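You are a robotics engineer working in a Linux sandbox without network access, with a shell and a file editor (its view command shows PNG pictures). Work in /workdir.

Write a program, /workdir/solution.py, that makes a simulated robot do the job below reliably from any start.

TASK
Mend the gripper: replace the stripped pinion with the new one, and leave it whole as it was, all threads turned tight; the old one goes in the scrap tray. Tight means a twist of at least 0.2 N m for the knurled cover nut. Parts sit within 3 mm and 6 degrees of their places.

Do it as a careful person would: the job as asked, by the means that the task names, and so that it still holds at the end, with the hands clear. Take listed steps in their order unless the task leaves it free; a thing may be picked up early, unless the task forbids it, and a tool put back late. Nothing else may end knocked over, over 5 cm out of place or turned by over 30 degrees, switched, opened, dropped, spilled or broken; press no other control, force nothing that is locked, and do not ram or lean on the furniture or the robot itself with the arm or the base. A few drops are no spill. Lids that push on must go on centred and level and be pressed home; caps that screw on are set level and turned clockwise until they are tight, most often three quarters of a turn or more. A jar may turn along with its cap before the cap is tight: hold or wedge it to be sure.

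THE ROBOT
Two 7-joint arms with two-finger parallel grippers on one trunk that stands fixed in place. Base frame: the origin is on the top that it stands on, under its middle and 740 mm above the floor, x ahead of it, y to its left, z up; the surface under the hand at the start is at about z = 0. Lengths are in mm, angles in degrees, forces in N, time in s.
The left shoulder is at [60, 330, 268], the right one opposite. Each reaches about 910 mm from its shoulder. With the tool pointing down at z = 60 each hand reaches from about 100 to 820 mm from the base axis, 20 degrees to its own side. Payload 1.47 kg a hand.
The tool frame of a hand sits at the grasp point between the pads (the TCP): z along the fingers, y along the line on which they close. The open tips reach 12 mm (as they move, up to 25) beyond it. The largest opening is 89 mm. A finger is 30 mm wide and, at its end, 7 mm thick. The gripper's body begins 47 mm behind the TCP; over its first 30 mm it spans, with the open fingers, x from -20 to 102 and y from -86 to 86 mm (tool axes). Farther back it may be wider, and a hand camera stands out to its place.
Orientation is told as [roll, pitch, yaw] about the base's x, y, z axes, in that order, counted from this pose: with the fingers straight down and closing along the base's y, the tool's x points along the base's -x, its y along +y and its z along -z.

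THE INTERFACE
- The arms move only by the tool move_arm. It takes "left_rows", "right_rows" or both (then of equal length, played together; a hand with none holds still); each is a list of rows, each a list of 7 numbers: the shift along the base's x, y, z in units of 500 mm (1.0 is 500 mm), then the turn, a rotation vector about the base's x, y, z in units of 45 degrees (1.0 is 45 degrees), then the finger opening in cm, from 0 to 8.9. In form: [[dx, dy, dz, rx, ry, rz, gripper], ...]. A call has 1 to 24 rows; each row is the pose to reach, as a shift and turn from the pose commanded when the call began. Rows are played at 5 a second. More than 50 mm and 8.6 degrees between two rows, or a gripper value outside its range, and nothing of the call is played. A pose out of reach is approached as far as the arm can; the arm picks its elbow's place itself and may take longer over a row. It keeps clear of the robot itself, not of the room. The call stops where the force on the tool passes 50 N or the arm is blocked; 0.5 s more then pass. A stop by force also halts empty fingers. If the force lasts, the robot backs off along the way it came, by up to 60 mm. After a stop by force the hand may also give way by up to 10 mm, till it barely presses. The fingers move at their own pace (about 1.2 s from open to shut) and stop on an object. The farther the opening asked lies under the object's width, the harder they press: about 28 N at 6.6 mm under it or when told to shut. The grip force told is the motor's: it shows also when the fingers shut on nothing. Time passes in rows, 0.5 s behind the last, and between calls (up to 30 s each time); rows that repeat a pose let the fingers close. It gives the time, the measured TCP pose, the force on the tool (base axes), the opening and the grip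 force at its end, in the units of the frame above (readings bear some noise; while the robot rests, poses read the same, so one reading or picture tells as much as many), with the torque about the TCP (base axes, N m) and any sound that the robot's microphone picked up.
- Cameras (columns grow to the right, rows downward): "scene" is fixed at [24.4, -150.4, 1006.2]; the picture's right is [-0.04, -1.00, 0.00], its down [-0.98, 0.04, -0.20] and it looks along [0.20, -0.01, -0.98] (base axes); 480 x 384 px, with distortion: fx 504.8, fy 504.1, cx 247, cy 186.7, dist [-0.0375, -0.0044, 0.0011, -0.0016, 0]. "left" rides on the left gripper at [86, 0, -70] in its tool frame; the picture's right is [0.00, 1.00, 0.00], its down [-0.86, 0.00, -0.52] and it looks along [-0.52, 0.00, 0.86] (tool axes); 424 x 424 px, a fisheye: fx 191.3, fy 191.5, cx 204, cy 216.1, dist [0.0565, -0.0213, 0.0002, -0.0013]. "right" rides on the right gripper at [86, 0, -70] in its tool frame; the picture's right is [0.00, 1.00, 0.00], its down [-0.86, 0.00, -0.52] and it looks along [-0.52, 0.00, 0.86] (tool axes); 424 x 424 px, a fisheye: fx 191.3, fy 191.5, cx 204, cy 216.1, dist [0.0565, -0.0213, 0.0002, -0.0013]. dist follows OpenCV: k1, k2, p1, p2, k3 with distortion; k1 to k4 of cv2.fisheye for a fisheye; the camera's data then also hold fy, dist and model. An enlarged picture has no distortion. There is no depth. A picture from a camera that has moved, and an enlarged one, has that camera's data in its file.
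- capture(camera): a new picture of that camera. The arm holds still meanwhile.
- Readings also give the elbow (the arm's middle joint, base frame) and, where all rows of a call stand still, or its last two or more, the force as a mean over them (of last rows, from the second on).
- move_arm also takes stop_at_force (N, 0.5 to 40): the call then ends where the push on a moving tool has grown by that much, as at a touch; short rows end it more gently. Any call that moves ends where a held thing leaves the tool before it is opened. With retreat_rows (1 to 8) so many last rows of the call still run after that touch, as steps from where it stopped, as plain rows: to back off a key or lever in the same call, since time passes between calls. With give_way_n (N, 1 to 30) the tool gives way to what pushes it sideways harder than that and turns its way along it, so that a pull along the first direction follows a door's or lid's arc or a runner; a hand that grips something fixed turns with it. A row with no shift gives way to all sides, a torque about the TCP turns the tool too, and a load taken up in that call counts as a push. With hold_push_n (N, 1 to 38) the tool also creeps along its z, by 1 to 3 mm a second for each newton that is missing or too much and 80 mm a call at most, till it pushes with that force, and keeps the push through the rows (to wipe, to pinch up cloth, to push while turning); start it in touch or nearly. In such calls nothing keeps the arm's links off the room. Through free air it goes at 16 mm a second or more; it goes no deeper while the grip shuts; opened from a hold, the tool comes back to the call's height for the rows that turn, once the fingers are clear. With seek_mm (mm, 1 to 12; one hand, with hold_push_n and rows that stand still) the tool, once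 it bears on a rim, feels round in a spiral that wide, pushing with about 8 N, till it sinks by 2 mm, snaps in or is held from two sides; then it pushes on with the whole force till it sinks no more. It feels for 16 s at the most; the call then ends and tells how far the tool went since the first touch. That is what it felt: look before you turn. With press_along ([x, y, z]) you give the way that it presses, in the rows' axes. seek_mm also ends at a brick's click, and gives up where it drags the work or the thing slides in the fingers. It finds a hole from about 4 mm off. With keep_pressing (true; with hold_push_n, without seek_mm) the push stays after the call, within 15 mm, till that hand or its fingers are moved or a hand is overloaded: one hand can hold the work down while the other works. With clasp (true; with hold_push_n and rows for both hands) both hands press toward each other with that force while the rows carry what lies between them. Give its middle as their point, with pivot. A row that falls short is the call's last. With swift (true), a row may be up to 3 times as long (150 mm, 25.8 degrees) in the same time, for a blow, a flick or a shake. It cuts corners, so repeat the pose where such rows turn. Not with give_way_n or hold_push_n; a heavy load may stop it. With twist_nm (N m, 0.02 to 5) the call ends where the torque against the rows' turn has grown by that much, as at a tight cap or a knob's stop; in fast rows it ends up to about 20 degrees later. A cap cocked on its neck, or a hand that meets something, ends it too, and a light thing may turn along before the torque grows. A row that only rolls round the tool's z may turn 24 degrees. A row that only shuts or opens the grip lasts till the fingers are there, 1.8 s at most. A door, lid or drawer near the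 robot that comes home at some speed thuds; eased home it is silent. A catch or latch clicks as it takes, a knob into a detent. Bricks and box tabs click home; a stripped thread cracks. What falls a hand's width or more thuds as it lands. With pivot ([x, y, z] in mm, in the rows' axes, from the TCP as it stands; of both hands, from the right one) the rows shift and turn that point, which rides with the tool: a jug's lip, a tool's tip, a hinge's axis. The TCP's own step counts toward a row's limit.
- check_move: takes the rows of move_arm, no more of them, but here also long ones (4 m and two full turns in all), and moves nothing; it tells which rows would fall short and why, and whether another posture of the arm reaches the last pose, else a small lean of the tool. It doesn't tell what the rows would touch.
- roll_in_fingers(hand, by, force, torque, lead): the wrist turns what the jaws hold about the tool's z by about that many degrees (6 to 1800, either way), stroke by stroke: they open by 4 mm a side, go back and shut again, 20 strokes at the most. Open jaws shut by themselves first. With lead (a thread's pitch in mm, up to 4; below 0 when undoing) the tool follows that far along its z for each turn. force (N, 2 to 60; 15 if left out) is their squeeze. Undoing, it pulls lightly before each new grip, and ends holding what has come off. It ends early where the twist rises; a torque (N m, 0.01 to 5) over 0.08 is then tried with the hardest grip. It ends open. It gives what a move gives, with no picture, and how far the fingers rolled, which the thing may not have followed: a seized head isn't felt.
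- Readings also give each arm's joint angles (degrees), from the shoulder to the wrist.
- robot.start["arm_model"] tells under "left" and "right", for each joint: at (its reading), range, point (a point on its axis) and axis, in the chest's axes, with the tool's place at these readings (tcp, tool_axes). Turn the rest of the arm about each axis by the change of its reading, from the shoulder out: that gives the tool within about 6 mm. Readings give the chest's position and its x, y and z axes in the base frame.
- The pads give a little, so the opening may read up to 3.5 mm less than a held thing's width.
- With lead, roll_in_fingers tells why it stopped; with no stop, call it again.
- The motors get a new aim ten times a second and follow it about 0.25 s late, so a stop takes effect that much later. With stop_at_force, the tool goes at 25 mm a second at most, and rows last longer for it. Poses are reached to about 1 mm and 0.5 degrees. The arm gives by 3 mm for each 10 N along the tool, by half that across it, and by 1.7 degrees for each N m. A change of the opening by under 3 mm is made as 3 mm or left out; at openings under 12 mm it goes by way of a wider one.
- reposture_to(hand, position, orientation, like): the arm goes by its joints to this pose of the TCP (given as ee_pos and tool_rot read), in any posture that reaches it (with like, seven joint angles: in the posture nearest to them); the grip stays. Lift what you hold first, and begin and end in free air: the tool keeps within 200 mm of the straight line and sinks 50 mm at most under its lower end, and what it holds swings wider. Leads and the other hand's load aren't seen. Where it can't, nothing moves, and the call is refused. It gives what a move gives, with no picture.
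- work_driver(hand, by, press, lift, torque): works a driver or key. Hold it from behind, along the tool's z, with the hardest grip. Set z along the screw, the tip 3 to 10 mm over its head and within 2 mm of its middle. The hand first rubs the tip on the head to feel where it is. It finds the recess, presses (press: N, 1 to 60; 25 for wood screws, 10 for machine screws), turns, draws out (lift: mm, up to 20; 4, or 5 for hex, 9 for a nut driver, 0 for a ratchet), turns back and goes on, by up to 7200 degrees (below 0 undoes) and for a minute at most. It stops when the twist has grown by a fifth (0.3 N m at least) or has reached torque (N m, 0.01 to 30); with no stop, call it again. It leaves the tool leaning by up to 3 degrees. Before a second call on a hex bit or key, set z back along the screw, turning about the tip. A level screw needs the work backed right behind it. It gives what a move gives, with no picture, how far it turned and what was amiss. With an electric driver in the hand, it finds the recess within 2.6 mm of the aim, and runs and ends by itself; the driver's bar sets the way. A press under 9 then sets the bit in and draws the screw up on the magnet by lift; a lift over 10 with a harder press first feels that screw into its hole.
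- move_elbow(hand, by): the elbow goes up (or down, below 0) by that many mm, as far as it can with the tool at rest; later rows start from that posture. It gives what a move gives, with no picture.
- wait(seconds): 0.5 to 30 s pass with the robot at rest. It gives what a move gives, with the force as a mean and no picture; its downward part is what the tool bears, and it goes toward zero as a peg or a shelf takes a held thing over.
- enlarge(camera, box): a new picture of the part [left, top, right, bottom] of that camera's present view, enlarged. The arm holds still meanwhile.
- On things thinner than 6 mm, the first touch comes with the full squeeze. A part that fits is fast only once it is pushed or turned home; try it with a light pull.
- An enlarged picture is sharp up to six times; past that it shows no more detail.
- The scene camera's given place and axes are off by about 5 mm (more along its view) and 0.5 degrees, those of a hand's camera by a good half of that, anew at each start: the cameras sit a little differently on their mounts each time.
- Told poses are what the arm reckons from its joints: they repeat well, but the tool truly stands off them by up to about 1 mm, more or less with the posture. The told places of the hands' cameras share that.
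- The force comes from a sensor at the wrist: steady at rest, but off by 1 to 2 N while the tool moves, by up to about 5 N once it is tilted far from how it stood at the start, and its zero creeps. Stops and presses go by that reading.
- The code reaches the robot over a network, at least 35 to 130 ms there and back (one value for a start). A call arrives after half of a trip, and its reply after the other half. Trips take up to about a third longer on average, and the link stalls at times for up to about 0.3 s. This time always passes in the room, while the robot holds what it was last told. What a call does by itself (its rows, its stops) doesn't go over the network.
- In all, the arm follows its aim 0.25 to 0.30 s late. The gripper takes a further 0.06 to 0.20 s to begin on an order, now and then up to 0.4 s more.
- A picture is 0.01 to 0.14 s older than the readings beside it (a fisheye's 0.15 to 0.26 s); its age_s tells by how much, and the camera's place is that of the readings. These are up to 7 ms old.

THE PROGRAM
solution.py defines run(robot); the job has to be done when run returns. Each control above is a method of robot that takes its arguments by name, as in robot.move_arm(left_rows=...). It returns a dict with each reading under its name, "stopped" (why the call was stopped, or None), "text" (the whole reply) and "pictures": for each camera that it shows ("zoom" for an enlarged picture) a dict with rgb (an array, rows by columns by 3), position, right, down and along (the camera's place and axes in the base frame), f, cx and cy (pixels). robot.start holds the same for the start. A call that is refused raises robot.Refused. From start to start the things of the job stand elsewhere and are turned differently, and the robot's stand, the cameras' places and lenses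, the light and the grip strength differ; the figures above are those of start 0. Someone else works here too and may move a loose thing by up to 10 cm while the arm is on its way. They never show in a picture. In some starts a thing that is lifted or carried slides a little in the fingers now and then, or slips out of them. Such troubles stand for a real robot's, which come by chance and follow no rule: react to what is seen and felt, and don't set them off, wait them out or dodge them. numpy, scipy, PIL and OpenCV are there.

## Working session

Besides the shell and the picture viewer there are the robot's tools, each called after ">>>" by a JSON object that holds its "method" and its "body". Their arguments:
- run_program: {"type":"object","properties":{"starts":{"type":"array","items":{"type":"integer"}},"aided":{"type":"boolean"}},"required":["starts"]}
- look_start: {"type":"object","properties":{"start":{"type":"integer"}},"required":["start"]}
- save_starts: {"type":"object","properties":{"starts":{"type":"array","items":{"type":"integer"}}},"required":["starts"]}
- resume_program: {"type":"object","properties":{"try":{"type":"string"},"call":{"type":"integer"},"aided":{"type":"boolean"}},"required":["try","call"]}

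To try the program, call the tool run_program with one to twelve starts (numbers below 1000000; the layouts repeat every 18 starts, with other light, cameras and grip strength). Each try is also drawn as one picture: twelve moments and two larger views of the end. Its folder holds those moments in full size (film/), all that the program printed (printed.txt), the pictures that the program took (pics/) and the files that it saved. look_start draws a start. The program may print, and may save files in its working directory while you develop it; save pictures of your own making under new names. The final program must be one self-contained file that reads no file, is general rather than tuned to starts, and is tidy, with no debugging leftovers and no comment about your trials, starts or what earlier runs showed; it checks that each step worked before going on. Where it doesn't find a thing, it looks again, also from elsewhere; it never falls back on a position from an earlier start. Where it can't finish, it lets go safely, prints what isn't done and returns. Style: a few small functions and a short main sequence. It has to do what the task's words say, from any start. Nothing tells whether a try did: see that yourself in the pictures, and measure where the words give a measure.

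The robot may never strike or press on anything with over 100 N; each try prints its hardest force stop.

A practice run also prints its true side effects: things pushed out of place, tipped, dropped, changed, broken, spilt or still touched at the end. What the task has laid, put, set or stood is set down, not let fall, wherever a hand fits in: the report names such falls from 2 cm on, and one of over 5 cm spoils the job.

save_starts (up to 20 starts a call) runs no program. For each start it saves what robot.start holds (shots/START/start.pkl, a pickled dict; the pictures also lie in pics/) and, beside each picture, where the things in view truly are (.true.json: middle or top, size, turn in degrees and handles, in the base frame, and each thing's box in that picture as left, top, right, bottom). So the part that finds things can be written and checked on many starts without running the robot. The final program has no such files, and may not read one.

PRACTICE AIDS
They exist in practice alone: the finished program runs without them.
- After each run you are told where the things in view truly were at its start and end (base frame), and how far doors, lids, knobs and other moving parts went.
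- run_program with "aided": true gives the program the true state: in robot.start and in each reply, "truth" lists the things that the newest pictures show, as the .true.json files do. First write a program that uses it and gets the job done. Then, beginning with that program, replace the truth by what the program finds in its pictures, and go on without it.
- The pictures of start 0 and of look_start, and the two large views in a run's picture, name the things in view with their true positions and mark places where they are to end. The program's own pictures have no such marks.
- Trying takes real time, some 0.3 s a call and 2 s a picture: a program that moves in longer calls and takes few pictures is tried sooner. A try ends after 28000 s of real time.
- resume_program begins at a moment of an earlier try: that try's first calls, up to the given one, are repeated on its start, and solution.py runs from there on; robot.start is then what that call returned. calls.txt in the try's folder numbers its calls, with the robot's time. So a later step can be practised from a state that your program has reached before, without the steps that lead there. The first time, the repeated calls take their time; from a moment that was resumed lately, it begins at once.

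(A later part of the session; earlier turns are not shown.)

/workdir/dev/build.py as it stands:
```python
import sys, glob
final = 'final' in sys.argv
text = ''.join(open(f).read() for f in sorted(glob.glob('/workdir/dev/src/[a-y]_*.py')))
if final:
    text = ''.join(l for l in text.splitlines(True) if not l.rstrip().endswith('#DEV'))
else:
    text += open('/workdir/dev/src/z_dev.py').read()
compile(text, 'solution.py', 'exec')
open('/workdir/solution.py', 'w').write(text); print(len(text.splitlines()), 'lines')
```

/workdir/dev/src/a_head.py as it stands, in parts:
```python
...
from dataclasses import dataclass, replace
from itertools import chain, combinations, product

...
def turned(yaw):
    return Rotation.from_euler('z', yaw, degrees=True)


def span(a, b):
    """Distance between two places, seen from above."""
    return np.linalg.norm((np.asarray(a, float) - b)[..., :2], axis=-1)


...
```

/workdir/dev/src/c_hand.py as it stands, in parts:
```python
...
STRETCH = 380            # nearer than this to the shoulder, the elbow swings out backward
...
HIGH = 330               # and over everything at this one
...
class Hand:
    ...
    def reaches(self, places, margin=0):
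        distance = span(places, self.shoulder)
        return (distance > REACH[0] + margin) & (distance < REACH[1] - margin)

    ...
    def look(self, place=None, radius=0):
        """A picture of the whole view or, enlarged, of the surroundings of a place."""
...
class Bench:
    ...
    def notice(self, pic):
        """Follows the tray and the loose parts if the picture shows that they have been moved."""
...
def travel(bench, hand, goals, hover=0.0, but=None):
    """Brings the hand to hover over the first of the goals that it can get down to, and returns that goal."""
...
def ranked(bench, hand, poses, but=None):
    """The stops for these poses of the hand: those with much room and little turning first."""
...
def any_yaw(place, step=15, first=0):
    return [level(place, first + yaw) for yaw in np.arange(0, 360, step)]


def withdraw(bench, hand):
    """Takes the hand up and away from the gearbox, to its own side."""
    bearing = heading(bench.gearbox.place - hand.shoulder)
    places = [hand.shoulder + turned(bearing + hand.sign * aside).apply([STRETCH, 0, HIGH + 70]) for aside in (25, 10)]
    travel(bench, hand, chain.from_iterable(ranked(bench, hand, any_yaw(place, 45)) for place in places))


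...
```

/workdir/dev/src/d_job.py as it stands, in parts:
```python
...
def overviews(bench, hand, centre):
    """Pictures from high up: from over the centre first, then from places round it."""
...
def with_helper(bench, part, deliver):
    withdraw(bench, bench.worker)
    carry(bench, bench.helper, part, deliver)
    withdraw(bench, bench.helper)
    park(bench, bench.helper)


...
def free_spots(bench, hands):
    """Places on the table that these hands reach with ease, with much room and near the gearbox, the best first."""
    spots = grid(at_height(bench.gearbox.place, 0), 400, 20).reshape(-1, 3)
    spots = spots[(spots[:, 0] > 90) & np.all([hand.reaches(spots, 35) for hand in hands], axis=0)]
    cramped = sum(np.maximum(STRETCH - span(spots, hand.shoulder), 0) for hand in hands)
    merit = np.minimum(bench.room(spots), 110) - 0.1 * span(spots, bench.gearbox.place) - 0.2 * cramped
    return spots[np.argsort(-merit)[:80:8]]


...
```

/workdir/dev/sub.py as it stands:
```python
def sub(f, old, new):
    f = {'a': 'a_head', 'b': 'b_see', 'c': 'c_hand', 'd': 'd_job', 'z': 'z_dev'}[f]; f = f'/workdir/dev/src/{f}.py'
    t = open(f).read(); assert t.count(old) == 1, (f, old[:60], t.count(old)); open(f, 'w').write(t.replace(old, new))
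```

>>> {"method": "run_program", "body": {"starts": [0,2,4,13], "aided": true}}

```text
start 0: the program ran to its end; ended at 409 s after 676 calls; force stops 1, the hardest at 59 N; side effects: none; picture: runs/024_start0/film.png
truly, at the start (base frame, mm): gripper jaw middle [298.0, -152.0, 105.0], turned -90.0 degrees; gripper jaw middle [312.0, -208.0, 105.0], turned 90.0 degrees; new pinion middle [329.0, -365.0, 13.0], turned 102.0 degrees; gear cover middle [305.0, -180.0, 91.0], turned -90.0 degrees; knurled cover nut middle [258.0, -180.0, 93.0], turned -90.0 degrees; knurled cover nut middle [352.0, -180.0, 93.0], turned -90.0 degrees; stripped pinion middle [305.0, -180.0, 83.0], turned -90.0 degrees; scrap top [227.0, -1.0, 4.0], turned -79.0 degrees; leaflet middle [520.0, -124.0, 133.0], turned -90.0 degrees; scrap tray middle [227.0, -1.0, 14.0], turned -79.0 degrees
truly, at the end (base frame, mm): gripper jaw middle [298.0, -152.0, 105.0], turned -90.0 degrees; gripper jaw middle [312.0, -208.0, 105.0], turned 90.0 degrees; new pinion middle [366.0, -58.0, 13.0], turned -173.0 degrees; gear cover middle [204.0, -302.0, 10.0], turned -105.0 degrees; knurled cover nut middle [104.0, -159.0, 8.0], turned 119.0 degrees; knurled cover nut middle [425.0, 200.0, 8.0], turned 173.0 degrees; stripped pinion middle [231.0, -4.0, 17.0], turned -127.0 degrees; scrap top [227.0, -1.0, 4.0], turned -79.0 degrees; leaflet middle [520.0, -124.0, 133.0], turned -90.0 degrees; scrap tray middle [227.0, -1.0, 14.0], turned -79.0 degrees
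Stopped: the right arm was held up: stopped in row 12 (right hand): the force on the tool passed its limit at 59 N (the readings are from after the stop) (hand on the other arm); the commanded pose is now the measured one. Not done: fit new pinion, fit cover, fit nuts, check tray

start 2: the program ran to its end; ended at 731 s after 636 calls; force stops 0; side effects: none; picture: runs/024_start2/film.png
truly, at the start (base frame, mm): gripper jaw middle [298.0, -52.0, 105.0], turned -90.0 degrees; gripper jaw middle [312.0, -108.0, 105.0], turned 90.0 degrees; new pinion middle [189.0, -214.0, 13.0], turned 69.0 degrees; gear cover middle [305.0, -80.0, 91.0], turned -90.0 degrees; knurled cover nut middle [258.0, -80.0, 93.0], turned -90.0 degrees; knurled cover nut middle [352.0, -80.0, 93.0], turned -90.0 degrees; stripped pinion middle [305.0, -80.0, 83.0], turned -90.0 degrees; scrap top [228.0, 182.0, 4.0], turned -69.0 degrees; leaflet middle [559.0, -22.0, 133.0], turned -87.0 degrees; scrap tray middle [228.0, 182.0, 14.0], turned -69.0 degrees
truly, at the end (base frame, mm): gripper jaw middle [298.0, -52.0, 105.0], turned -90.0 degrees; gripper jaw middle [312.0, -108.0, 105.0], turned 90.0 degrees; new pinion middle [305.0, -80.0, 83.0], turned 70.0 degrees; gear cover middle [305.0, -79.0, 91.0], turned -90.0 degrees; knurled cover nut middle [258.0, -80.0, 93.0], turned 154.0 degrees; knurled cover nut middle [352.0, -80.0, 93.0], turned -8.0 degrees; stripped pinion middle [234.0, 183.0, 17.0], turned -66.0 degrees; scrap top [228.0, 182.0, 4.0], turned -69.0 degrees; leaflet middle [559.0, -22.0, 133.0], turned -87.0 degrees; scrap tray middle [228.0, 182.0, 14.0], turned -69.0 degrees

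start 4: the program ran to its end; ended at 868 s after 1081 calls; force stops 0; side effects: none; picture: runs/024_start4/film.png
truly, at the start (base frame, mm): gripper jaw middle [198.0, -202.0, 105.0], turned -90.0 degrees; gripper jaw middle [212.0, -258.0, 105.0], turned 90.0 degrees; new pinion middle [404.0, -409.0, 13.0], turned -155.0 degrees; gear cover middle [205.0, -230.0, 91.0], turned -90.0 degrees; knurled cover nut middle [158.0, -230.0, 93.0], turned -90.0 degrees; knurled cover nut middle [252.0, -230.0, 93.0], turned -90.0 degrees; stripped pinion middle [205.0, -230.0, 83.0], turned -90.0 degrees; scrap top [136.0, -84.0, 4.0], turned -74.0 degrees; leaflet middle [480.0, -136.0, 133.0], turned -85.0 degrees
truly, at the end (base frame, mm): gripper jaw middle [198.0, -202.0, 105.0], turned -90.0 degrees; gripper jaw middle [212.0, -258.0, 105.0], turned 90.0 degrees; new pinion middle [205.0, -230.0, 83.0], turned -135.0 degrees; gear cover middle [205.0, -230.0, 91.0], turned -90.0 degrees; knurled cover nut middle [158.0, -230.0, 93.0], turned -19.0 degrees; knurled cover nut middle [252.0, -230.0, 93.0], turned -5.0 degrees; stripped pinion middle [134.0, -81.0, 17.0], turned 157.0 degrees; scrap top [136.0, -84.0, 4.0], turned -74.0 degrees; leaflet middle [480.0, -136.0, 133.0], turned -85.0 degrees; scrap tray middle [136.0, -84.0, 14.0], turned -74.0 degrees

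start 13: the program ran to its end; ended at 762 s after 660 calls; force stops 0; side effects: none; picture: runs/024_start13/film.png
truly, at the start (base frame, mm): gripper jaw middle [283.0, -74.0, 105.0], turned -45.0 degrees; gripper jaw middle [333.0, -103.0, 105.0], turned 135.0 degrees; new pinion middle [470.0, -236.0, 13.0], turned 134.0 degrees; gear cover middle [308.0, -88.0, 91.0], turned -45.0 degrees; knurled cover nut middle [274.0, -122.0, 93.0], turned -45.0 degrees; knurled cover nut middle [341.0, -55.0, 93.0], turned -45.0 degrees; stripped pinion middle [308.0, -88.0, 83.0], turned -45.0 degrees; scrap top [155.0, 110.0, 4.0], turned -49.0 degrees; leaflet middle [562.0, 15.0, 133.0], turned -54.0 degrees; scrap tray middle [155.0, 110.0, 14.0], turned -49.0 degrees
truly, at the end (base frame, mm): gripper jaw middle [283.0, -74.0, 105.0], turned -45.0 degrees; gripper jaw middle [333.0, -103.0, 105.0], turned 135.0 degrees; new pinion middle [308.0, -89.0, 83.0], turned 157.0 degrees; gear cover middle [308.0, -89.0, 91.0], turned -45.0 degrees; knurled cover nut middle [274.0, -122.0, 93.0], turned -97.0 degrees; knurled cover nut middle [341.0, -55.0, 93.0], turned 74.0 degrees; stripped pinion middle [162.0, 110.0, 17.0], turned -53.0 degrees; scrap top [155.0, 110.0, 4.0], turned -49.0 degrees; leaflet middle [562.0, 15.0, 133.0], turned -54.0 degrees; scrap tray middle [155.0, 110.0, 14.0], turned -49.0 degrees
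```

```bash
cd /workdir; cat > dev/lg.sh <<'E'
#!/bin/bash
# usage: lg.sh run_start [tail n]
sed -e 's/ j7=[-0-9.]*//' -e 's/ g=[0-9.]*//' /workdir/runs/$1/log.txt | cut -c1-${3:-260} | tail -${2:-60}
E
chmod +x dev/lg.sh; grep -v 'check\]' runs/024_start0/log.txt | sed -e 's/ j7=[-0-9.]*//' -e 's/ g=[0-9.]*//' | cut -c1-240 | sed -n '/STEP fit_new_pinion/,$p' | head -120
```

```text
==== STEP fit_new_pinion
  [279 l n15 o26 ] t=328.2 [353.8, 90.0, 399.5] r=[-0.1, 0.1, 135.2] w=25.7 F=[0.0, -0.1, -0.4] Tz=-0.01 J=[44, -18, -4, 107, -1, 91, -4] E=[34, 359, 563]
  [281 l n1 o26 ] t=329.1 [354.0, 88.9, 400.2] r=[0.0, 0.0, 134.7] w=25.7 F=[0.1, 0.1, -0.4] Tz=-0.01 J=[44, -17, -4, 106, -1, 91, -5] E=[35, 358, 563]
  [282 r n1 o42 ] t=330.7 [339.9, -479.5, 500.1] r=[-0.2, -0.1, 89.8] w=42.4 F=[0.4, -0.1, -0.4] Tz=-0.02 J=[53, -39, -41, 90, -28, 119, 95] E=[-5, -473, 521]
  [283 r n1 o0 ] t=332.8 [339.8, -479.5, 499.7] r=[-0.1, 0.3, 89.9] w=42.4 F=[0.8, -0.1, -0.5] Tz=-0.02 J=[-15, -22, -8, 92, -4, 109, 66] E=[1, -322, 560]
  [286 r n23 o42 ] t=338.3 [327.9, -365.5, 200.9] r=[0.1, 0.3, 168.5] w=42.4 F=[0.3, -0.3, -0.3] Tz=-0.02 J=[7, -41, -13, 156, -9, 65, 12] E=[-92, -359, 522]
  [288 r n1 o42 ] t=339.2 [327.6, -366.7, 199.6] r=[0.2, -0.3, 168.5] w=42.4 F=[0.1, -0.2, -0.6] Tz=-0.02 J=[7, -41, -13, 155, -9, 65, 12] E=[-90, -359, 524]
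FIT fit017 new pinion guess [ 327.64 -366.     26.  ] 153.43 -> [ 328.79 -364.97   26.  ] 147.54 score 0.75 TRUE [329.0, -365.0] top 26.0 yaw 102.0 tilt 0
  [293 r n11 o42 ] t=343.6 [327.8, -365.3, 87.4] r=[-0.3, -0.2, 169.5] w=42.4 F=[0.3, -0.3, -0.5] Tz=-0.02 J=[6, -26, -16, 167, -11, 39, 11] E=[-22, -354, 553]
  [295 r n1 o42 ] t=344.5 [329.4, -364.7, 87.3] r=[0.1, 0.4, 170.2] w=42.4 F=[0.0, -0.4, -0.6] Tz=-0.02 J=[6, -26, -16, 167, -12, 38, 11] E=[-22, -354, 553]
FIT fit018 new pinion guess [ 328.79 -364.97   26.  ] 147.54 -> [ 328.98 -364.47   26.  ] 147.43 score 0.74 TRUE [329.0, -365.0] top 26.0 yaw 102.0 tilt 0
  [298 r n1 o42 ] t=346.5 [328.9, -364.6, 68.3] r=[0.2, -0.2, 170.3] w=42.4 F=[0.1, -0.3, -0.5] Tz=-0.01 J=[7, -22, -17, 168, -11, 34, 10] E=[1, -352, 559]
  [299 r n8 o42 {'stop_at_force': 6}] t=348.7 [329.3, -364.2, 37.2] r=[-0.4, 0.1, 169.8] w=42.4 F=[0.4, 0.1, -0.2] Tz=-0.01 J=[8, -14, -18, 169, -9, 24, 9] E=[42, -349, 565]
  [300 r n1 o0 ] t=350.3 [329.4, -364.3, 37.3] r=[-0.4, 0.1, 169.8] w=15.9 F=[0.5, 0.2, 0.0] Tz=-0.01 J=[8, -14, -18, 169, -9, 24, 9] E=[42, -349, 565]
  [301 r n6 o0 {'stop_at_force': 8}] t=352.1 [329.8, -363.9, 44.1] r=[0.2, -0.3, 169.8] w=15.9 F=[0.1, 0.1, -0.7] Tz=-0.03 J=[8, -15, -17, 168, -10, 27, 10] E=[34, -349, 564]
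  [302 r n7 o0 {'stop_at_force': 12}] t=354.1 [330.0, -364.0, 71.3] r=[0.1, 0.3, 169.8] w=15.9 F=[0.3, 0.3, -0.6] Tz=-0.01 J=[6, -22, -16, 168, -11, 34, 11] E=[-3, -352, 558]
  [655 r n19 o0 ] t=388.5 [363.6, -58.7, 199.6] r=[0.0, 0.2, -105.0] w=15.9 F=[0.2, 0.0, -0.7] Tz=-0.01 J=[42, -10, 0, 133, 0, 57, -33] E=[60, -330, 566]
  [657 r n1 o0 ] t=389.4 [366.1, -59.3, 199.4] r=[0.0, 0.2, -105.2] w=15.9 F=[0.4, 0.1, -0.6] Tz=-0.02 J=[42, -10, 0, 132, 0, 57, -33] E=[62, -329, 566]
  [660 r n4 o0 ] t=392.3 [365.0, -59.3, 53.6] r=[-0.3, -0.3, -105.2] w=15.9 F=[0.6, -0.4, -0.2] Tz=-0.02 J=[41, 7, 1, 141, 0, 32, -33] E=[126, -272, 552]
  [661 r n17 o0 {'stop_at_force': 3}] t=395.6 [365.8, -58.1, 37.1] r=[0.2, -0.2, -105.2] w=15.9 F=[0.4, -0.1, 0.0] Tz=-0.02 J=[41, 10, 1, 142, -1, 29, -32] E=[136, -263, 548] stopped in row 14 (right hand): the force on the tool changed by 
  [663 r n1 o42 ] t=398.1 [365.5, -58.3, 37.0] r=[0.2, 0.1, -105.1] w=41.6 F=[0.4, -0.1, -0.3] Tz=-0.01 J=[41, 10, 1, 142, 0, 28, -33] E=[136, -264, 548]
  [664 r n2 o42 ] t=399.0 [365.2, -58.1, 87.3] r=[0.2, 0.2, -105.1] w=41.6 F=[0.5, -0.2, -0.6] Tz=-0.02 J=[40, 2, 1, 141, 0, 37, -33] E=[107, -289, 559]
FIT fit019 new pinion guess [365.72 -58.54  26.  ] -104.97 -> [365.04 -59.32  26.  ] -105.01 score 0.72 TRUE [366.0, -58.0] top 26.0 yaw -173.0 tilt 0
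  [669 r n23 o42 ] t=403.4 [370.1, -76.6, 396.8] r=[6.5, -4.0, -109.7] w=41.6 F=[0.6, -0.5, -0.2] Tz=-0.05 J=[38, -13, 5, 103, -6, 90, -28] E=[44, -337, 565] stopped in row 12 (right hand): the force on the tool passed its limit at 59 N (th
Traceback (most recent call last):
  File "solution.py", line 1158, in run
    steps[0](bench)
    ~~~~~~~~^^^^^^^
  File "solution.py", line 1119, in fit_new_pinion
    carry(bench, bench.worker, bench.new, to_seat)
    ~~~~~^^^^^^^^^^^^^^^^^^^^^^^^^^^^^^^^^^^^^^^^^
  File "solution.py", line 900, in carry
    take(bench, hand, part)
    ~~~~^^^^^^^^^^^^^^^^^^^
  File "solution.py", line 886, in take
    with_helper(bench, part, set_between)
    ~~~~~~~~~~~^^^^^^^^^^^^^^^^^^^^^^^^^^
  File "solution.py", line 911, in with_helper
    withdraw(bench, bench.helper)
    ~~~~~~~~^^^^^^^^^^^^^^^^^^^^^
  File "solution.py", line 728, in withdraw
    travel(bench, hand, chain.from_iterable(ranked(bench, hand, any_yaw(place, 45)) for place in places))
    ~~~~~~^^^^^^^^^^^^^^^^^^^^^^^^^^^^^^^^^^^^^^^^^^^^^^^^^^^^^^^^^^^^^^^^^^^^^^^^^^^^^^^^^^^^^^^^^^^^^^^
  File "solution.py", line 705, in travel
    if clear.all() and hand.can_follow([*route, goal]) and hand.pursue(route) and hand.pursue([raised(goal, hover)]):
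                                                           ~~~~~~~~~~~^^^^^^^
  File "solution.py", line 517, in pursue
    self.play(path[k:k + 24])
    ~~~~~~~~~^^^^^^^^^^^^^^^^
  File "solution.py", line 504, in play
    raise Trouble(f"the {self.side} arm was held up: {reply['stopped'] or 'out of reach'}")
<run_path>.Trouble: the right arm was held up: stopped in row 12 (right hand): the force on the tool passed its limit at 59 N (the readings are from after the stop) (hand on the other arm); the commanded pose is now the measured one

  [671 l n1 o36 ] t=405.6 [361.9, 78.6, 403.8] r=[0.1, -3.0, 135.2] w=35.6 F=[0.4, 0.4, -0.3] Tz=0.0 J=[44, -12, -3, 100, -1, 95, -4] E=[55, 339, 566]
  [674 l n9 o36 ] t=408.1 [355.2, 87.2, 400.0] r=[0.0, -0.8, 135.3] w=35.6 F=[7.3, -7.6, 0.1] Tz=0.06 J=[44, -16, -3, 105, -1, 92, -4] E=[39, 354, 564]
  [676 l n1 o36 ] t=409.0 [354.7, 89.0, 399.9] r=[-0.1, -0.7, 134.9] w=35.6 F=[8.0, -8.5, 0.0] Tz=0.08 J=[44, -17, -3, 106, -1, 92, -5] E=[38, 355, 564]
```

View /workdir/runs/024_start0/film.png

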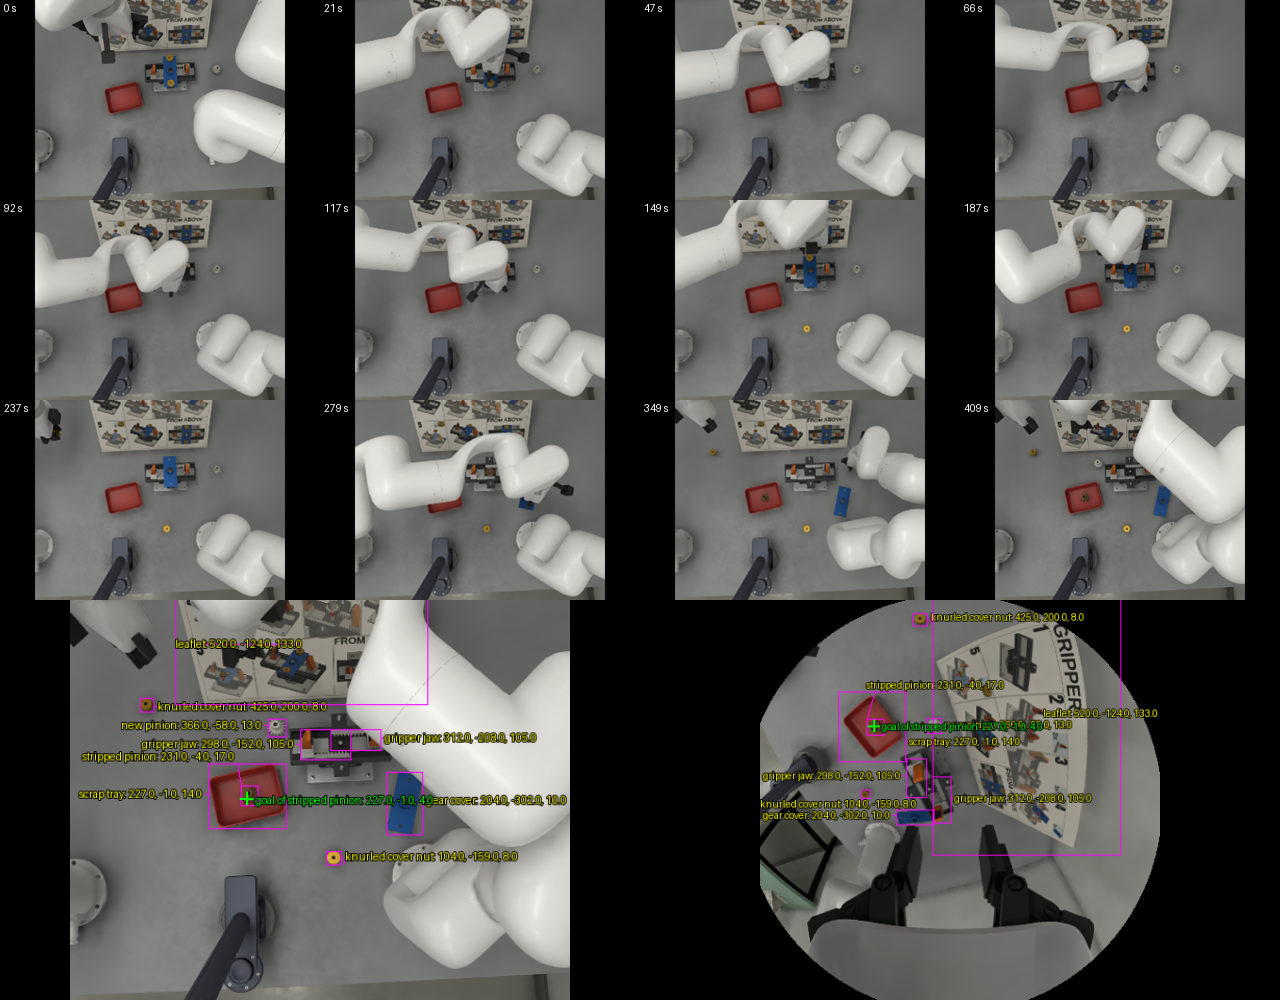

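```bash
cd /workdir; sed -n '/^  \[302 /,/^  \[655 /p' runs/024_start0/log.txt | cut -c1-210 | awk 'NR%25==2'; for s in 2 4 13; do echo == $s; grep -c 'check\]' runs/024_start$s/log.txt; grep -v '^  \[' runs/024_start$s/log.txt | grep -v '^FIT' | cut -c1-170; done
```

```text
  [303 check] right hand would fall short: row 9, 10, 11, 12 (row 9: the arm would meet the other arm; short by 9.0 mm and 1.0 degrees; another posture of the arm reaches the last pose)
  [328 check] right hand would fall short: row 10, 11, 12 (row 10: the arm would meet the other arm; short by 58.0 mm and 7.0 degrees; another posture of the arm reaches the last pose)
  [353 check] right hand would fall short: row 9, 10, 11, 12 (row 9: the arm would meet the other arm; short by 9.0 mm and 1.0 degrees; another posture of the arm reaches the last pose)
  [378 check] right hand would fall short: row 8, 9, 10, 11, 12 (row 8: the arm would meet the other arm; short by 77.0 mm and 9.0 degrees; another posture of the arm reaches the last pose)
  [403 check] right hand would fall short: row 8, 9, 10, 11, 12 (row 8: the arm would meet the other arm; short by 77.0 mm and 9.0 degrees; another posture of the arm reaches the last pose)
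  [428 check] right hand would fall short: row 8, 9, 10, 11, 12 (row 8: the arm would meet the other arm; short by 52.0 mm and 6.0 degrees; another posture of the arm reaches the last pose)
  [453 check] right hand would fall short: row 8, 9, 10, 11, 12 (row 8: the arm would meet the other arm; short by 52.0 mm and 2.0 degrees; another posture of the arm reaches the last pose)
  [478 check] right hand would fall short: row 7, 8, 9, 10, 11, 12 (row 7: the arm would meet the other arm; short by 5.0 mm and 1.0 degrees; another posture of the arm reaches the last pose)
  [503 check] right hand would fall short: row 7, 8, 9, 10, 11, 12 (row 7: the arm would meet the other arm; short by 5.0 mm and 1.0 degrees; another posture of the arm reaches the last pose)
  [528 check] right hand would fall short: row 9, 10, 11, 12 (row 9: the arm would meet the other arm; short by 50.0 mm and 2.0 degrees; another posture of the arm reaches the last pose)
  [553 check] right hand would fall short: row 10, 11, 12 (row 10: the arm would meet the other arm; short by 47.0 mm and 6.0 degrees; another posture of the arm reaches the last pose)
  [578 check] right hand would fall short: row 10, 11, 12 (row 10: the arm would meet the other arm; short by 47.0 mm and 3.0 degrees; another posture of the arm reaches the last pose)
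  [603 check] right hand would fall short: row 10, 11, 12 (row 10: the arm would meet the other arm; short by 24.0 mm and 3.0 degrees; another posture of the arm reaches the last pose)
  [628 check] right hand would fall short: row 10, 11, 12 (row 10: the arm would meet the other arm; short by 24.0 mm and 3.0 degrees; another posture of the arm reaches the last pose)
  [655 r n19 o0 ] t=388.5 [363.6, -58.7, 199.6] r=[0.0, 0.2, -105.0] w=15.9 g=28.0 F=[0.2, 0.0, -0.7] Tz=-0.01 J=[42, -10, 0, 133, 0, 57, -33] j7=-33.3 E=[60, -330, 566]
== 2
0
==== STEP survey
CAL [-0.79  1.47  0.72 -0.13  0.3   0.12] [304.54 -79.89 101.  ] 90.19 tray [224.42 177.48  14.  ] leaflet [556.39 -25.74 119.14]
NOTICED new pinion None [ 185.94 -215.69   26.  ]
==== STEP take_off_nuts
==== STEP take_off_cover
==== STEP scrap_old_pinion
==== STEP fit_new_pinion
HOLD [ -0.44  -0.   -10.4 ] 7.38 -> [ 0.15  0.36 -9.84] 7.38
TOUCH new pinion off [ 0.78 -0.55 18.26 -0.02]
SEEK new pinion off [-0.82  1.25  1.16 -0.02]
SITS new pinion across 0.92 along -2.52
==== STEP fit_cover
HOLD [ -0.25  -0.   -12.  ] 0.49 -> [ -0.86   0.68 -11.13] 0.26
TOUCH cover off [-0.11  0.54  0.57 -0.13]
SITS cover across 0.96 along -0.32
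==== STEP fit_nuts
HOLD [ -0.42   0.   -14.3 ] -0.33 -> [  0.88   0.54 -15.44] -0.33
TOUCH nut off [-1.02 -0.4   0.46 -0.12]
SITS nut across 0.05 along -0.88
BEARS in the stroke from -0.02
TWIST idle 0.0 gripped -0.02
TWIST idle 0.0 gripped 0.0
SITS nut across 0.43 along -1.02
HOLD [ -0.68   0.   -13.8 ] -0.26 -> [  0.39   0.47 -14.39] -0.26
TOUCH nut off [ 1.75  0.01 -0.69 -0.15]
SITS nut across 0.4 along 0.41
BEARS in the stroke from -0.03
TWIST idle 0.01 gripped 0.04
SITS nut across 0.28 along -0.04
==== STEP check_tray
== 4
312
==== STEP survey
CAL [ 0.07  0.13 -1.52 -0.17 -0.01  0.07] [ 204.98 -230.    101.  ] 90.22 tray [134.5  -86.31  14.  ] leaflet [ 481.   -135.58  119.14]
NOTICED new pinion None [ 405.44 -413.69   26.  ]
==== STEP take_off_nuts
==== STEP take_off_cover
==== STEP scrap_old_pinion
==== STEP fit_new_pinion
HOLD [ -0.69   0.   -11.1 ] 0.1 -> [ -0.55   0.27 -10.14] 0.1
TOUCH new pinion off [-0.42  0.59 16.66 -0.23]
SEEK new pinion off [-1.02  1.29  0.96 -0.13]
SITS new pinion across 1.08 along -2.15
==== STEP fit_cover
HOLD [ -0.12  -0.   -11.7 ] 0.01 -> [ -0.69  -0.13 -10.76] 0.19
TOUCH cover off [-0.05 -0.48  0.74 -0.13]
SITS cover across 0.48 along -1.77
==== STEP fit_nuts
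HOLD [ -0.58  -0.   -14.3 ] -0.22 -> [  0.53   0.51 -14.33] -0.22
TOUCH nut off [ 0.4  -0.82  2.57 -0.44]
SEEK nut off [-1.4  -0.22 -0.23 -0.44]
SITS nut across 0.28 along -0.96
BEARS in the stroke from 0.1
TWIST idle -0.01 gripped 0.03
SITS nut across 0.56 along -0.93
HOLD [ -0.27  -0.   -15.2 ] -0.42 -> [  1.36   0.71 -15.37] -0.42
TOUCH nut off [ 1.17  0.44 -0.47 -0.14]
SITS nut across 0.52 along -0.72
BEARS in the stroke from 0.83
TWIST idle 0.0 gripped 0.01
SITS nut across 0.41 along -1.13
==== STEP check_tray
== 13
0
==== STEP survey
CAL [ 2.85  0.17 -5.03 -0.27 -0.15 -0.13] [307.42 -88.24 101.  ] 134.83 tray [156.26 107.92  14.  ] leaflet [562.02  11.74 119.14]
NOTICED new pinion None [ 470.42 -238.24   26.  ]
==== STEP take_off_nuts
==== STEP take_off_cover
==== STEP scrap_old_pinion
==== STEP fit_new_pinion
HOLD [  1.11   0.   -11.5 ] 7.15 -> [  1.05   0.13 -10.45] 7.15
TOUCH new pinion off [ 0.34 -0.41 17.85 -0.18]
SEEK new pinion off [-0.46  0.79  0.85 -0.18]
SITS new pinion across 0.48 along -1.31
==== STEP fit_cover
HOLD [  0.27  -0.   -11.7 ] 0.14 -> [ -0.34  -0.27 -10.35] 0.3
TOUCH cover off [ 0.5  -0.21  1.05  0.17]
SITS cover across 0.29 along -0.92
==== STEP fit_nuts
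HOLD [ -0.63   0.   -13.7 ] -0.05 -> [  0.35   0.1  -14.08] -0.05
TOUCH nut off [-0.47 -1.04 -0.68  0.32]
SITS nut across 0.56 along -1.66
BEARS in the stroke from -0.03
TWIST idle 0.01 gripped 0.0
SITS nut across 0.42 along -0.7
HOLD [ -0.31   0.   -14.1 ] 0.28 -> [  1.2    0.13 -14.52] 0.28
TOUCH nut off [ 1.01  1.24 -0.82 -0.24]
SITS nut across 0.57 along 0.08
BEARS in the stroke from 0.83
TWIST idle 0.0 gripped -0.04
SITS nut across 0.31 along -1.08
==== STEP check_tray
```

```bash
cd /workdir/dev; python3 - <<'E'
from sub import sub
sub('c', '''    places = [hand.shoulder + turned(bearing + hand.sign * aside).apply([STRETCH, 0, HIGH + 70]) for aside in (25, 10)]
    travel(bench, hand, chain.from_iterable(ranked(bench, hand, any_yaw(place, 45)) for place in places))
''', '''    places = [hand.shoulder + turned(bearing + hand.sign * aside).apply([STRETCH, 0, HIGH + 70]) for aside in (70, 55, 40, 25, 10)]
    travel(bench, hand, chain.from_iterable(ranked(bench, hand, any_yaw(place, 45)) for place in places))
''')
sub('d', '''    spots = spots[(spots[:, 0] > 90) & np.all([hand.reaches(spots, 35) for hand in hands], axis=0)]
''', '''    apart = [span(spots, hand.pose.place) > 270 for hand in bench.hands if not hand.load]
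    spots = spots[np.all([spots[:, 0] > 90, *apart, *(hand.reaches(spots, 35) for hand in hands)], axis=0)]
''')
sub('d', '''    withdraw(bench, bench.worker)
    bench.notice(bench.worker.look())
''', '''    for pic in islice(overviews(bench, bench.worker, bench.tray.pose.place), 1):
        bench.notice(pic)
''')
sub('a', 'chain, combinations, product', 'chain, combinations, islice, product')
E
python3 build.py; grep -n 'TWIST' -B8 -A3 ../runs/024_start2/log.txt | sed -e 's/ J=.*E=\[[^]]*\]//' | cut -c1-250 | head -60
```

```text
1216 lines
304-BEARS in the stroke from -0.02
305-  [464 l n1 o36 ] t=533.3 [257.9, -80.4, 115.5] r=[-0.1, -0.1, -104.0] w=35.7 g=0.0 F=[-0.1, 0.2, 0.2] Tz=0.01
306-  [466 l n1 o36 ] t=534.2 [258.0, -80.5, 115.6] r=[-0.1, -0.1, -89.3] w=35.7 g=0.0 F=[-0.2, 0.4, 0.3] Tz=0.0
307-  [467 l n1 o36 ] t=535.0 [258.0, -80.5, 115.6] r=[-0.1, -0.1, -89.5] w=35.7 g=0.1 F=[-0.1, 0.3, 0.4] Tz=0.0
308-  [469 l n1 o0 ] t=536.2 [257.9, -79.4, 115.5] r=[-0.1, -0.1, -89.5] w=26.1 g=20.9 F=[1.2, 0.3, 0.5] Tz=0.0
309-  [470 l n11 o0 {'twist_nm': 0.4}] t=539.8 [257.6, -80.2, 115.7] r=[0.0, 0.0, 16.1] w=26.1 g=20.6 F=[0.2, 0.7, 0.9] Tz=0.09
310-  [471 l n1 o36 ] t=541.0 [257.6, -80.2, 115.6] r=[0.0, 0.0, 16.1] w=36.0 g=0.1 F=[0.0, 0.1, 0.3] Tz=0.0
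311-  [473 l n1 o0 ] t=543.3 [257.6, -80.2, 115.6] r=[0.0, 0.0, 16.1] w=26.1 g=21.2 F=[0.3, -0.5, 0.4] Tz=0.03
312:TWIST idle 0.0 gripped -0.02
313-  [475 l n12 o0 {'twist_nm': 0.24}] t=548.5 [257.8, -80.1, 115.6] r=[0.1, 0.1, -32.0] w=25.5 g=20.7 F=[0.4, -0.5, 0.2] Tz=0.04
314-  [476 l n1 o36 ] t=549.5 [257.8, -80.1, 115.5] r=[0.1, 0.1, -32.1] w=36.0 g=0.2 F=[0.0, 0.3, 0.1] Tz=-0.01
315-  [478 l n13 o36 ] t=552.8 [257.0, -79.5, 115.5] r=[0.2, 0.1, -88.9] w=36.0 g=0.2 F=[-0.1, -0.1, 0.1] Tz=0.01
316-  [479 l n1 o36 ] t=553.8 [258.3, -80.4, 115.4] r=[-0.1, 0.0, -89.2] w=36.0 g=0.0 F=[0.1, -0.2, 0.6] Tz=0.01
317-  [481 l n1 o0 ] t=555.1 [258.1, -80.4, 115.4] r=[-0.3, 0.0, -89.2] w=26.1 g=20.3 F=[-0.1, 0.2, 0.3] Tz=0.07
318-  [482 l n11 o0 {'twist_nm': 0.4}] t=558.3 [258.4, -80.1, 115.5] r=[-0.1, 0.2, 15.8] w=26.1 g=20.9 F=[0.2, 1.0, 0.5] Tz=0.1
319-  [483 l n1 o36 ] t=559.5 [258.4, -80.1, 115.5] r=[-0.1, 0.2, 15.8] w=36.0 g=0.0 F=[0.0, 0.3, 0.4] Tz=0.0
320-  [485 l n1 o0 ] t=561.7 [258.4, -80.1, 115.5] r=[-0.1, 0.2, 15.8] w=26.1 g=20.9 F=[0.4, -0.4, 0.4] Tz=0.01
321:TWIST idle 0.0 gripped 0.0
322-  [487 l n12 o0 {'twist_nm': 0.22}] t=564.9 [257.9, -80.2, 115.5] r=[-0.1, 0.2, 2.7] w=25.5 g=21.0 F=[-0.1, 0.7, 0.9] Tz=-0.03 stopped in row 4 (left hand): the torque grew by the amount asked; the commanded pose is now the measured one
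323-  [489 l n1 o36 ] t=567.1 [257.9, -80.2, 115.4] r=[-0.2, 0.2, 2.8] w=35.7 g=0.0 F=[-0.1, 0.1, 0.5] Tz=0.01
324-  [490 l n2 o36 ] t=568.1 [257.5, -79.8, 165.7] r=[0.1, 0.1, 2.7] w=35.7 g=0.1 F=[0.2, 0.3, 0.2] Tz=0.0
--
406-BEARS in the stroke from -0.03
407-  [608 l n1 o36 ] t=702.8 [351.7, -79.3, 115.2] r=[0.1, -0.1, -83.9] w=36.0 g=0.0 F=[0.3, 0.2, 0.1] Tz=0.01
408-  [610 l n1 o36 ] t=703.6 [351.6, -79.4, 115.2] r=[0.0, -0.1, -79.4] w=36.0 g=0.0 F=[0.9, 0.2, -0.1] Tz=0.0
409-  [611 l n1 o36 ] t=704.6 [351.9, -80.1, 116.7] r=[0.1, 0.3, -79.5] w=36.0 g=0.0 F=[0.2, 0.0, 0.7] Tz=0.0
410-  [613 l n1 o0 ] t=705.8 [352.0, -79.7, 115.6] r=[-0.4, 0.3, -79.5] w=26.1 g=21.1 F=[0.0, 0.3, 0.7] Tz=0.0
411-  [614 l n11 o0 {'twist_nm': 0.4}] t=710.2 [351.8, -80.2, 115.8] r=[-0.3, 0.2, 25.7] w=25.5 g=20.6 F=[1.4, -0.2, 0.3] Tz=0.07
412-  [615 l n1 o36 ] t=711.2 [351.8, -80.2, 115.7] r=[-0.3, 0.2, 25.7] w=36.0 g=0.1 F=[0.5, 0.5, 0.2] Tz=0.01
413-  [617 l n1 o0 ] t=713.5 [351.8, -80.2, 115.7] r=[-0.3, 0.1, 25.7] w=25.5 g=20.5 F=[1.3, -0.9, 0.2] Tz=-0.02
414:TWIST idle 0.01 gripped 0.04
415-  [619 l n12 o0 {'twist_nm': 0.19}] t=715.6 [352.1, -80.0, 115.7] r=[-0.3, 0.2, 21.9] w=25.5 g=21.1 F=[0.2, 0.2, 0.6] Tz=-0.13 stopped in row 3 (left hand): the torque grew by the amount asked; the commanded pose is now the measured one
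416-  [621 l n1 o36 ] t=717.8 [352.1, -80.0, 115.7] r=[-0.3, 0.2, 22.3] w=35.7 g=0.2 F=[0.4, 0.2, 0.2] Tz=-0.01
417-  [622 l n2 o36 ] t=718.8 [351.8, -79.6, 165.4] r=[0.0, 0.0, 22.2] w=35.7 g=0.0 F=[0.0, 0.5, 0.3] Tz=0.0
```

>>> {"method": "run_program", "body": {"starts": [0,1,3,5,6,7,8,9], "aided": true}}

```text
start 0: the program ran to its end; ended at 595 s after 535 calls; force stops 0; side effects: none; picture: runs/025_start0/film.png
truly, at the start (base frame, mm): gripper jaw middle [298.0, -152.0, 105.0], turned -90.0 degrees; gripper jaw middle [312.0, -208.0, 105.0], turned 90.0 degrees; new pinion middle [329.0, -365.0, 13.0], turned 102.0 degrees; gear cover middle [305.0, -180.0, 91.0], turned -90.0 degrees; knurled cover nut middle [258.0, -180.0, 93.0], turned -90.0 degrees; knurled cover nut middle [352.0, -180.0, 93.0], turned -90.0 degrees; stripped pinion middle [305.0, -180.0, 83.0], turned -90.0 degrees; scrap top [227.0, -1.0, 4.0], turned -79.0 degrees; leaflet middle [520.0, -124.0, 133.0], turned -90.0 degrees; scrap tray middle [227.0, -1.0, 14.0], turned -79.0 degrees
truly, at the end (base frame, mm): gripper jaw middle [298.0, -152.0, 105.0], turned -90.0 degrees; gripper jaw middle [312.0, -208.0, 105.0], turned 90.0 degrees; new pinion middle [305.0, -180.0, 83.0], turned 136.0 degrees; gear cover middle [305.0, -181.0, 91.0], turned -90.0 degrees; knurled cover nut middle [132.0, -100.0, 8.0], turned 135.0 degrees; knurled cover nut middle [423.0, 98.0, 8.0], turned 179.0 degrees; stripped pinion middle [227.0, -4.0, 17.0], turned -128.0 degrees; scrap top [227.0, -1.0, 4.0], turned -79.0 degrees
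the nut slipped out of the fingers
the nut slipped out of the fingers
Stopped: the left hand finds no way there. Not done: fit nuts, check tray

start 1: the program ran to its end; ended at 794 s after 743 calls; force stops 0; side effects: none; picture: runs/025_start1/film.png
truly, at the start (base frame, mm): gripper jaw middle [298.0, 48.0, 105.0], turned -90.0 degrees; gripper jaw middle [312.0, -8.0, 105.0], turned 90.0 degrees; new pinion middle [428.0, -300.0, 13.0], turned 108.0 degrees; gear cover middle [305.0, 20.0, 91.0], turned -90.0 degrees; knurled cover nut middle [258.0, 20.0, 93.0], turned -90.0 degrees; knurled cover nut middle [352.0, 20.0, 93.0], turned -90.0 degrees; stripped pinion middle [305.0, 20.0, 83.0], turned -90.0 degrees; scrap top [232.0, 322.0, 4.0], turned -111.0 degrees; leaflet middle [554.0, -18.0, 133.0], turned -80.0 degrees; scrap tray middle [232.0, 322.0, 14.0], turned -111.0 degrees
truly, at the end (base frame, mm): gripper jaw middle [298.0, 48.0, 105.0], turned -90.0 degrees; gripper jaw middle [312.0, -8.0, 105.0], turned 90.0 degrees; new pinion middle [305.0, 20.0, 83.0], turned -180.0 degrees; gear cover middle [305.0, 20.0, 91.0], turned -90.0 degrees; knurled cover nut middle [269.0, 26.0, 96.0], turned 146.0 degrees; knurled cover nut middle [352.0, 20.0, 93.0], turned 124.0 degrees; stripped pinion middle [240.0, 350.0, 17.0], turned -22.0 degrees; scrap top [232.0, 322.0, 4.0], turned -111.0 degrees
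Stopped: the nut could not be picked up. Not done: fit nuts, check tray

start 3: the program ran to its end; ended at 755 s after 626 calls; force stops 0; side effects: none; picture: runs/025_start3/film.png
truly, at the start (base frame, mm): gripper jaw middle [348.0, -102.0, 105.0], turned -90.0 degrees; gripper jaw middle [362.0, -158.0, 105.0], turned 90.0 degrees; new pinion middle [171.0, -173.0, 13.0], turned 30.0 degrees; gear cover middle [355.0, -130.0, 91.0], turned -90.0 degrees; knurled cover nut middle [308.0, -130.0, 93.0], turned -90.0 degrees; knurled cover nut middle [402.0, -130.0, 93.0], turned -90.0 degrees; stripped pinion middle [355.0, -130.0, 83.0], turned -90.0 degrees; scrap top [521.0, 120.0, 4.0], turned -101.0 degrees; scrap tray middle [521.0, 120.0, 14.0], turned -101.0 degrees; leaflet middle [586.0, -210.0, 133.0], turned -103.0 degrees
truly, at the end (base frame, mm): gripper jaw middle [348.0, -102.0, 105.0], turned -90.0 degrees; gripper jaw middle [362.0, -158.0, 105.0], turned 90.0 degrees; new pinion middle [355.0, -130.0, 83.0], turned 22.0 degrees; gear cover middle [356.0, -130.0, 91.0], turned -90.0 degrees; knurled cover nut middle [308.0, -130.0, 93.0], turned 167.0 degrees; knurled cover nut middle [402.0, -130.0, 93.0], turned 152.0 degrees; stripped pinion middle [522.0, 119.0, 17.0], turned -52.0 degrees; scrap top [521.0, 120.0, 4.0], turned -101.0 degrees

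start 5: the program ran to its end; ended at 698 s after 615 calls; force stops 0; side effects: none; picture: runs/025_start5/film.png
truly, at the start (base frame, mm): gripper jaw middle [248.0, -2.0, 105.0], turned -90.0 degrees; gripper jaw middle [262.0, -58.0, 105.0], turned 90.0 degrees; new pinion middle [112.0, -169.0, 13.0], turned -113.0 degrees; gear cover middle [255.0, -30.0, 91.0], turned -90.0 degrees; knurled cover nut middle [208.0, -30.0, 93.0], turned -90.0 degrees; knurled cover nut middle [302.0, -30.0, 93.0], turned -90.0 degrees; stripped pinion middle [255.0, -30.0, 83.0], turned -90.0 degrees; scrap top [204.0, 147.0, 4.0], turned 164.0 degrees; leaflet middle [495.0, -43.0, 133.0], turned -94.0 degrees; scrap tray middle [204.0, 147.0, 14.0], turned 164.0 degrees
truly, at the end (base frame, mm): gripper jaw middle [248.0, -2.0, 105.0], turned -90.0 degrees; gripper jaw middle [262.0, -58.0, 105.0], turned 90.0 degrees; new pinion middle [255.0, -30.0, 83.0], turned -112.0 degrees; gear cover middle [255.0, -30.0, 91.0], turned -90.0 degrees; knurled cover nut middle [208.0, -30.0, 93.0], turned 174.0 degrees; knurled cover nut middle [302.0, -30.0, 93.0], turned 153.0 degrees; stripped pinion middle [203.0, 146.0, 17.0], turned -142.0 degrees; scrap top [204.0, 147.0, 4.0], turned 164.0 degrees

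start 6: the program ran to its end; ended at 767 s after 616 calls; force stops 0; side effects: none; picture: runs/025_start6/film.png
truly, at the start (base frame, mm): gripper jaw middle [198.0, -152.0, 105.0], turned -90.0 degrees; gripper jaw middle [212.0, -208.0, 105.0], turned 90.0 degrees; new pinion middle [142.0, -54.0, 13.0], turned -109.0 degrees; gear cover middle [205.0, -180.0, 91.0], turned -90.0 degrees; knurled cover nut middle [158.0, -180.0, 93.0], turned -90.0 degrees; knurled cover nut middle [252.0, -180.0, 93.0], turned -90.0 degrees; stripped pinion middle [205.0, -180.0, 83.0], turned -90.0 degrees; scrap top [227.0, 104.0, 4.0], turned -90.0 degrees; leaflet middle [464.0, -243.0, 133.0], turned -91.0 degrees; scrap tray middle [227.0, 104.0, 14.0], turned -90.0 degrees
truly, at the end (base frame, mm): gripper jaw middle [198.0, -152.0, 105.0], turned -90.0 degrees; gripper jaw middle [212.0, -208.0, 105.0], turned 90.0 degrees; gear cover middle [205.0, -180.0, 91.0], turned -90.0 degrees; knurled cover nut middle [158.0, -180.0, 93.0], turned -172.0 degrees; knurled cover nut middle [252.0, -180.0, 93.0], turned -16.0 degrees; stripped pinion middle [228.0, 105.0, 17.0], turned -68.0 degrees; scrap top [227.0, 104.0, 4.0], turned -90.0 degrees

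start 7: the program ran to its end; ended at 792 s after 893 calls; force stops 0; side effects: none; picture: runs/025_start7/film.png
truly, at the start (base frame, mm): gripper jaw middle [248.0, -2.0, 105.0], turned -90.0 degrees; gripper jaw middle [262.0, -58.0, 105.0], turned 90.0 degrees; new pinion middle [348.0, -253.0, 13.0], turned 173.0 degrees; gear cover middle [255.0, -30.0, 91.0], turned -90.0 degrees; knurled cover nut middle [208.0, -30.0, 93.0], turned -90.0 degrees; knurled cover nut middle [302.0, -30.0, 93.0], turned -90.0 degrees; stripped pinion middle [255.0, -30.0, 83.0], turned -90.0 degrees; scrap top [299.0, 114.0, 4.0], turned -169.0 degrees; leaflet middle [519.0, 53.0, 133.0], turned -92.0 degrees; scrap tray middle [299.0, 114.0, 14.0], turned -169.0 degrees
truly, at the end (base frame, mm): gripper jaw middle [248.0, -2.0, 105.0], turned -90.0 degrees; gripper jaw middle [262.0, -58.0, 105.0], turned 90.0 degrees; new pinion middle [255.0, -30.0, 83.0], turned -180.0 degrees; gear cover middle [255.0, -31.0, 91.0], turned -90.0 degrees; knurled cover nut middle [76.0, -34.0, 8.0], turned -162.0 degrees; knurled cover nut middle [208.0, -30.0, 93.0], turned 162.0 degrees; stripped pinion middle [315.0, 111.0, 17.0], turned -6.0 degrees; scrap top [299.0, 114.0, 4.0], turned -169.0 degrees
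Stopped: the nut could not be picked up. Not done: fit nuts, check tray

start 8: the program ran to its end; ended at 415 s after 384 calls; force stops 0; side effects: none; picture: runs/025_start8/film.png
truly, at the start (base frame, mm): gripper jaw middle [248.0, -2.0, 105.0], turned -90.0 degrees; gripper jaw middle [262.0, -58.0, 105.0], turned 90.0 degrees; new pinion middle [212.0, -203.0, 13.0], turned 27.0 degrees; gear cover middle [255.0, -30.0, 91.0], turned -90.0 degrees; knurled cover nut middle [208.0, -30.0, 93.0], turned -90.0 degrees; knurled cover nut middle [302.0, -30.0, 93.0], turned -90.0 degrees; stripped pinion middle [255.0, -30.0, 83.0], turned -90.0 degrees; scrap top [214.0, 143.0, 4.0], turned -152.0 degrees; leaflet middle [456.0, -163.0, 133.0], turned -93.0 degrees; scrap tray middle [214.0, 143.0, 14.0], turned -152.0 degrees
truly, at the end (base frame, mm): gripper jaw middle [248.0, -1.0, 105.0], turned -89.0 degrees; gripper jaw middle [262.0, -59.0, 105.0], turned 90.0 degrees; new pinion middle [212.0, -203.0, 13.0], turned 27.0 degrees; gear cover middle [308.0, 52.0, 58.0], turned -81.0 degrees; knurled cover nut middle [95.0, -150.0, 8.0], turned 119.0 degrees; knurled cover nut middle [235.0, -68.0, 86.0], turned -177.0 degrees; stripped pinion middle [255.0, -30.0, 83.0], turned -93.0 degrees; scrap top [214.0, 143.0, 4.0], turned -152.0 degrees
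the nut slipped out of the fingers
the cover slipped out of the fingers
Stopped: the cover could not be picked up. Not done: take off cover, scrap old pinion, fit new pinion, fit cover, fit nuts, check tray

start 9: the program ran to its end; ended at 353 s after 292 calls; force stops 0; side effects: none; picture: runs/025_start9/film.png
truly, at the start (base frame, mm): gripper jaw middle [248.0, -2.0, 105.0], turned -90.0 degrees; gripper jaw middle [262.0, -58.0, 105.0], turned 90.0 degrees; new pinion middle [275.0, -145.0, 13.0], turned 44.0 degrees; gear cover middle [255.0, -30.0, 91.0], turned -90.0 degrees; knurled cover nut middle [208.0, -30.0, 93.0], turned -90.0 degrees; knurled cover nut middle [302.0, -30.0, 93.0], turned -90.0 degrees; stripped pinion middle [255.0, -30.0, 83.0], turned -90.0 degrees; scrap top [283.0, 156.0, 4.0], turned -72.0 degrees; leaflet middle [518.0, 5.0, 133.0], turned -85.0 degrees; scrap tray middle [283.0, 156.0, 14.0], turned -72.0 degrees
truly, at the end (base frame, mm): gripper jaw middle [248.0, -2.0, 105.0], turned -90.0 degrees; gripper jaw middle [262.0, -58.0, 105.0], turned 90.0 degrees; new pinion middle [275.0, -145.0, 13.0], turned 44.0 degrees; gear cover middle [376.0, -150.0, 10.0], turned -150.0 degrees; knurled cover nut middle [115.0, -151.0, 8.0], turned 116.0 degrees; knurled cover nut middle [455.0, 331.0, 8.0], turned -179.0 degrees; stripped pinion middle [293.0, 150.0, 17.0], turned -68.0 degrees; scrap top [283.0, 156.0, 4.0], turned -72.0 degrees
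Stopped: the left hand finds no way there. Not done: fit new pinion, fit cover, fit nuts, check tray
```

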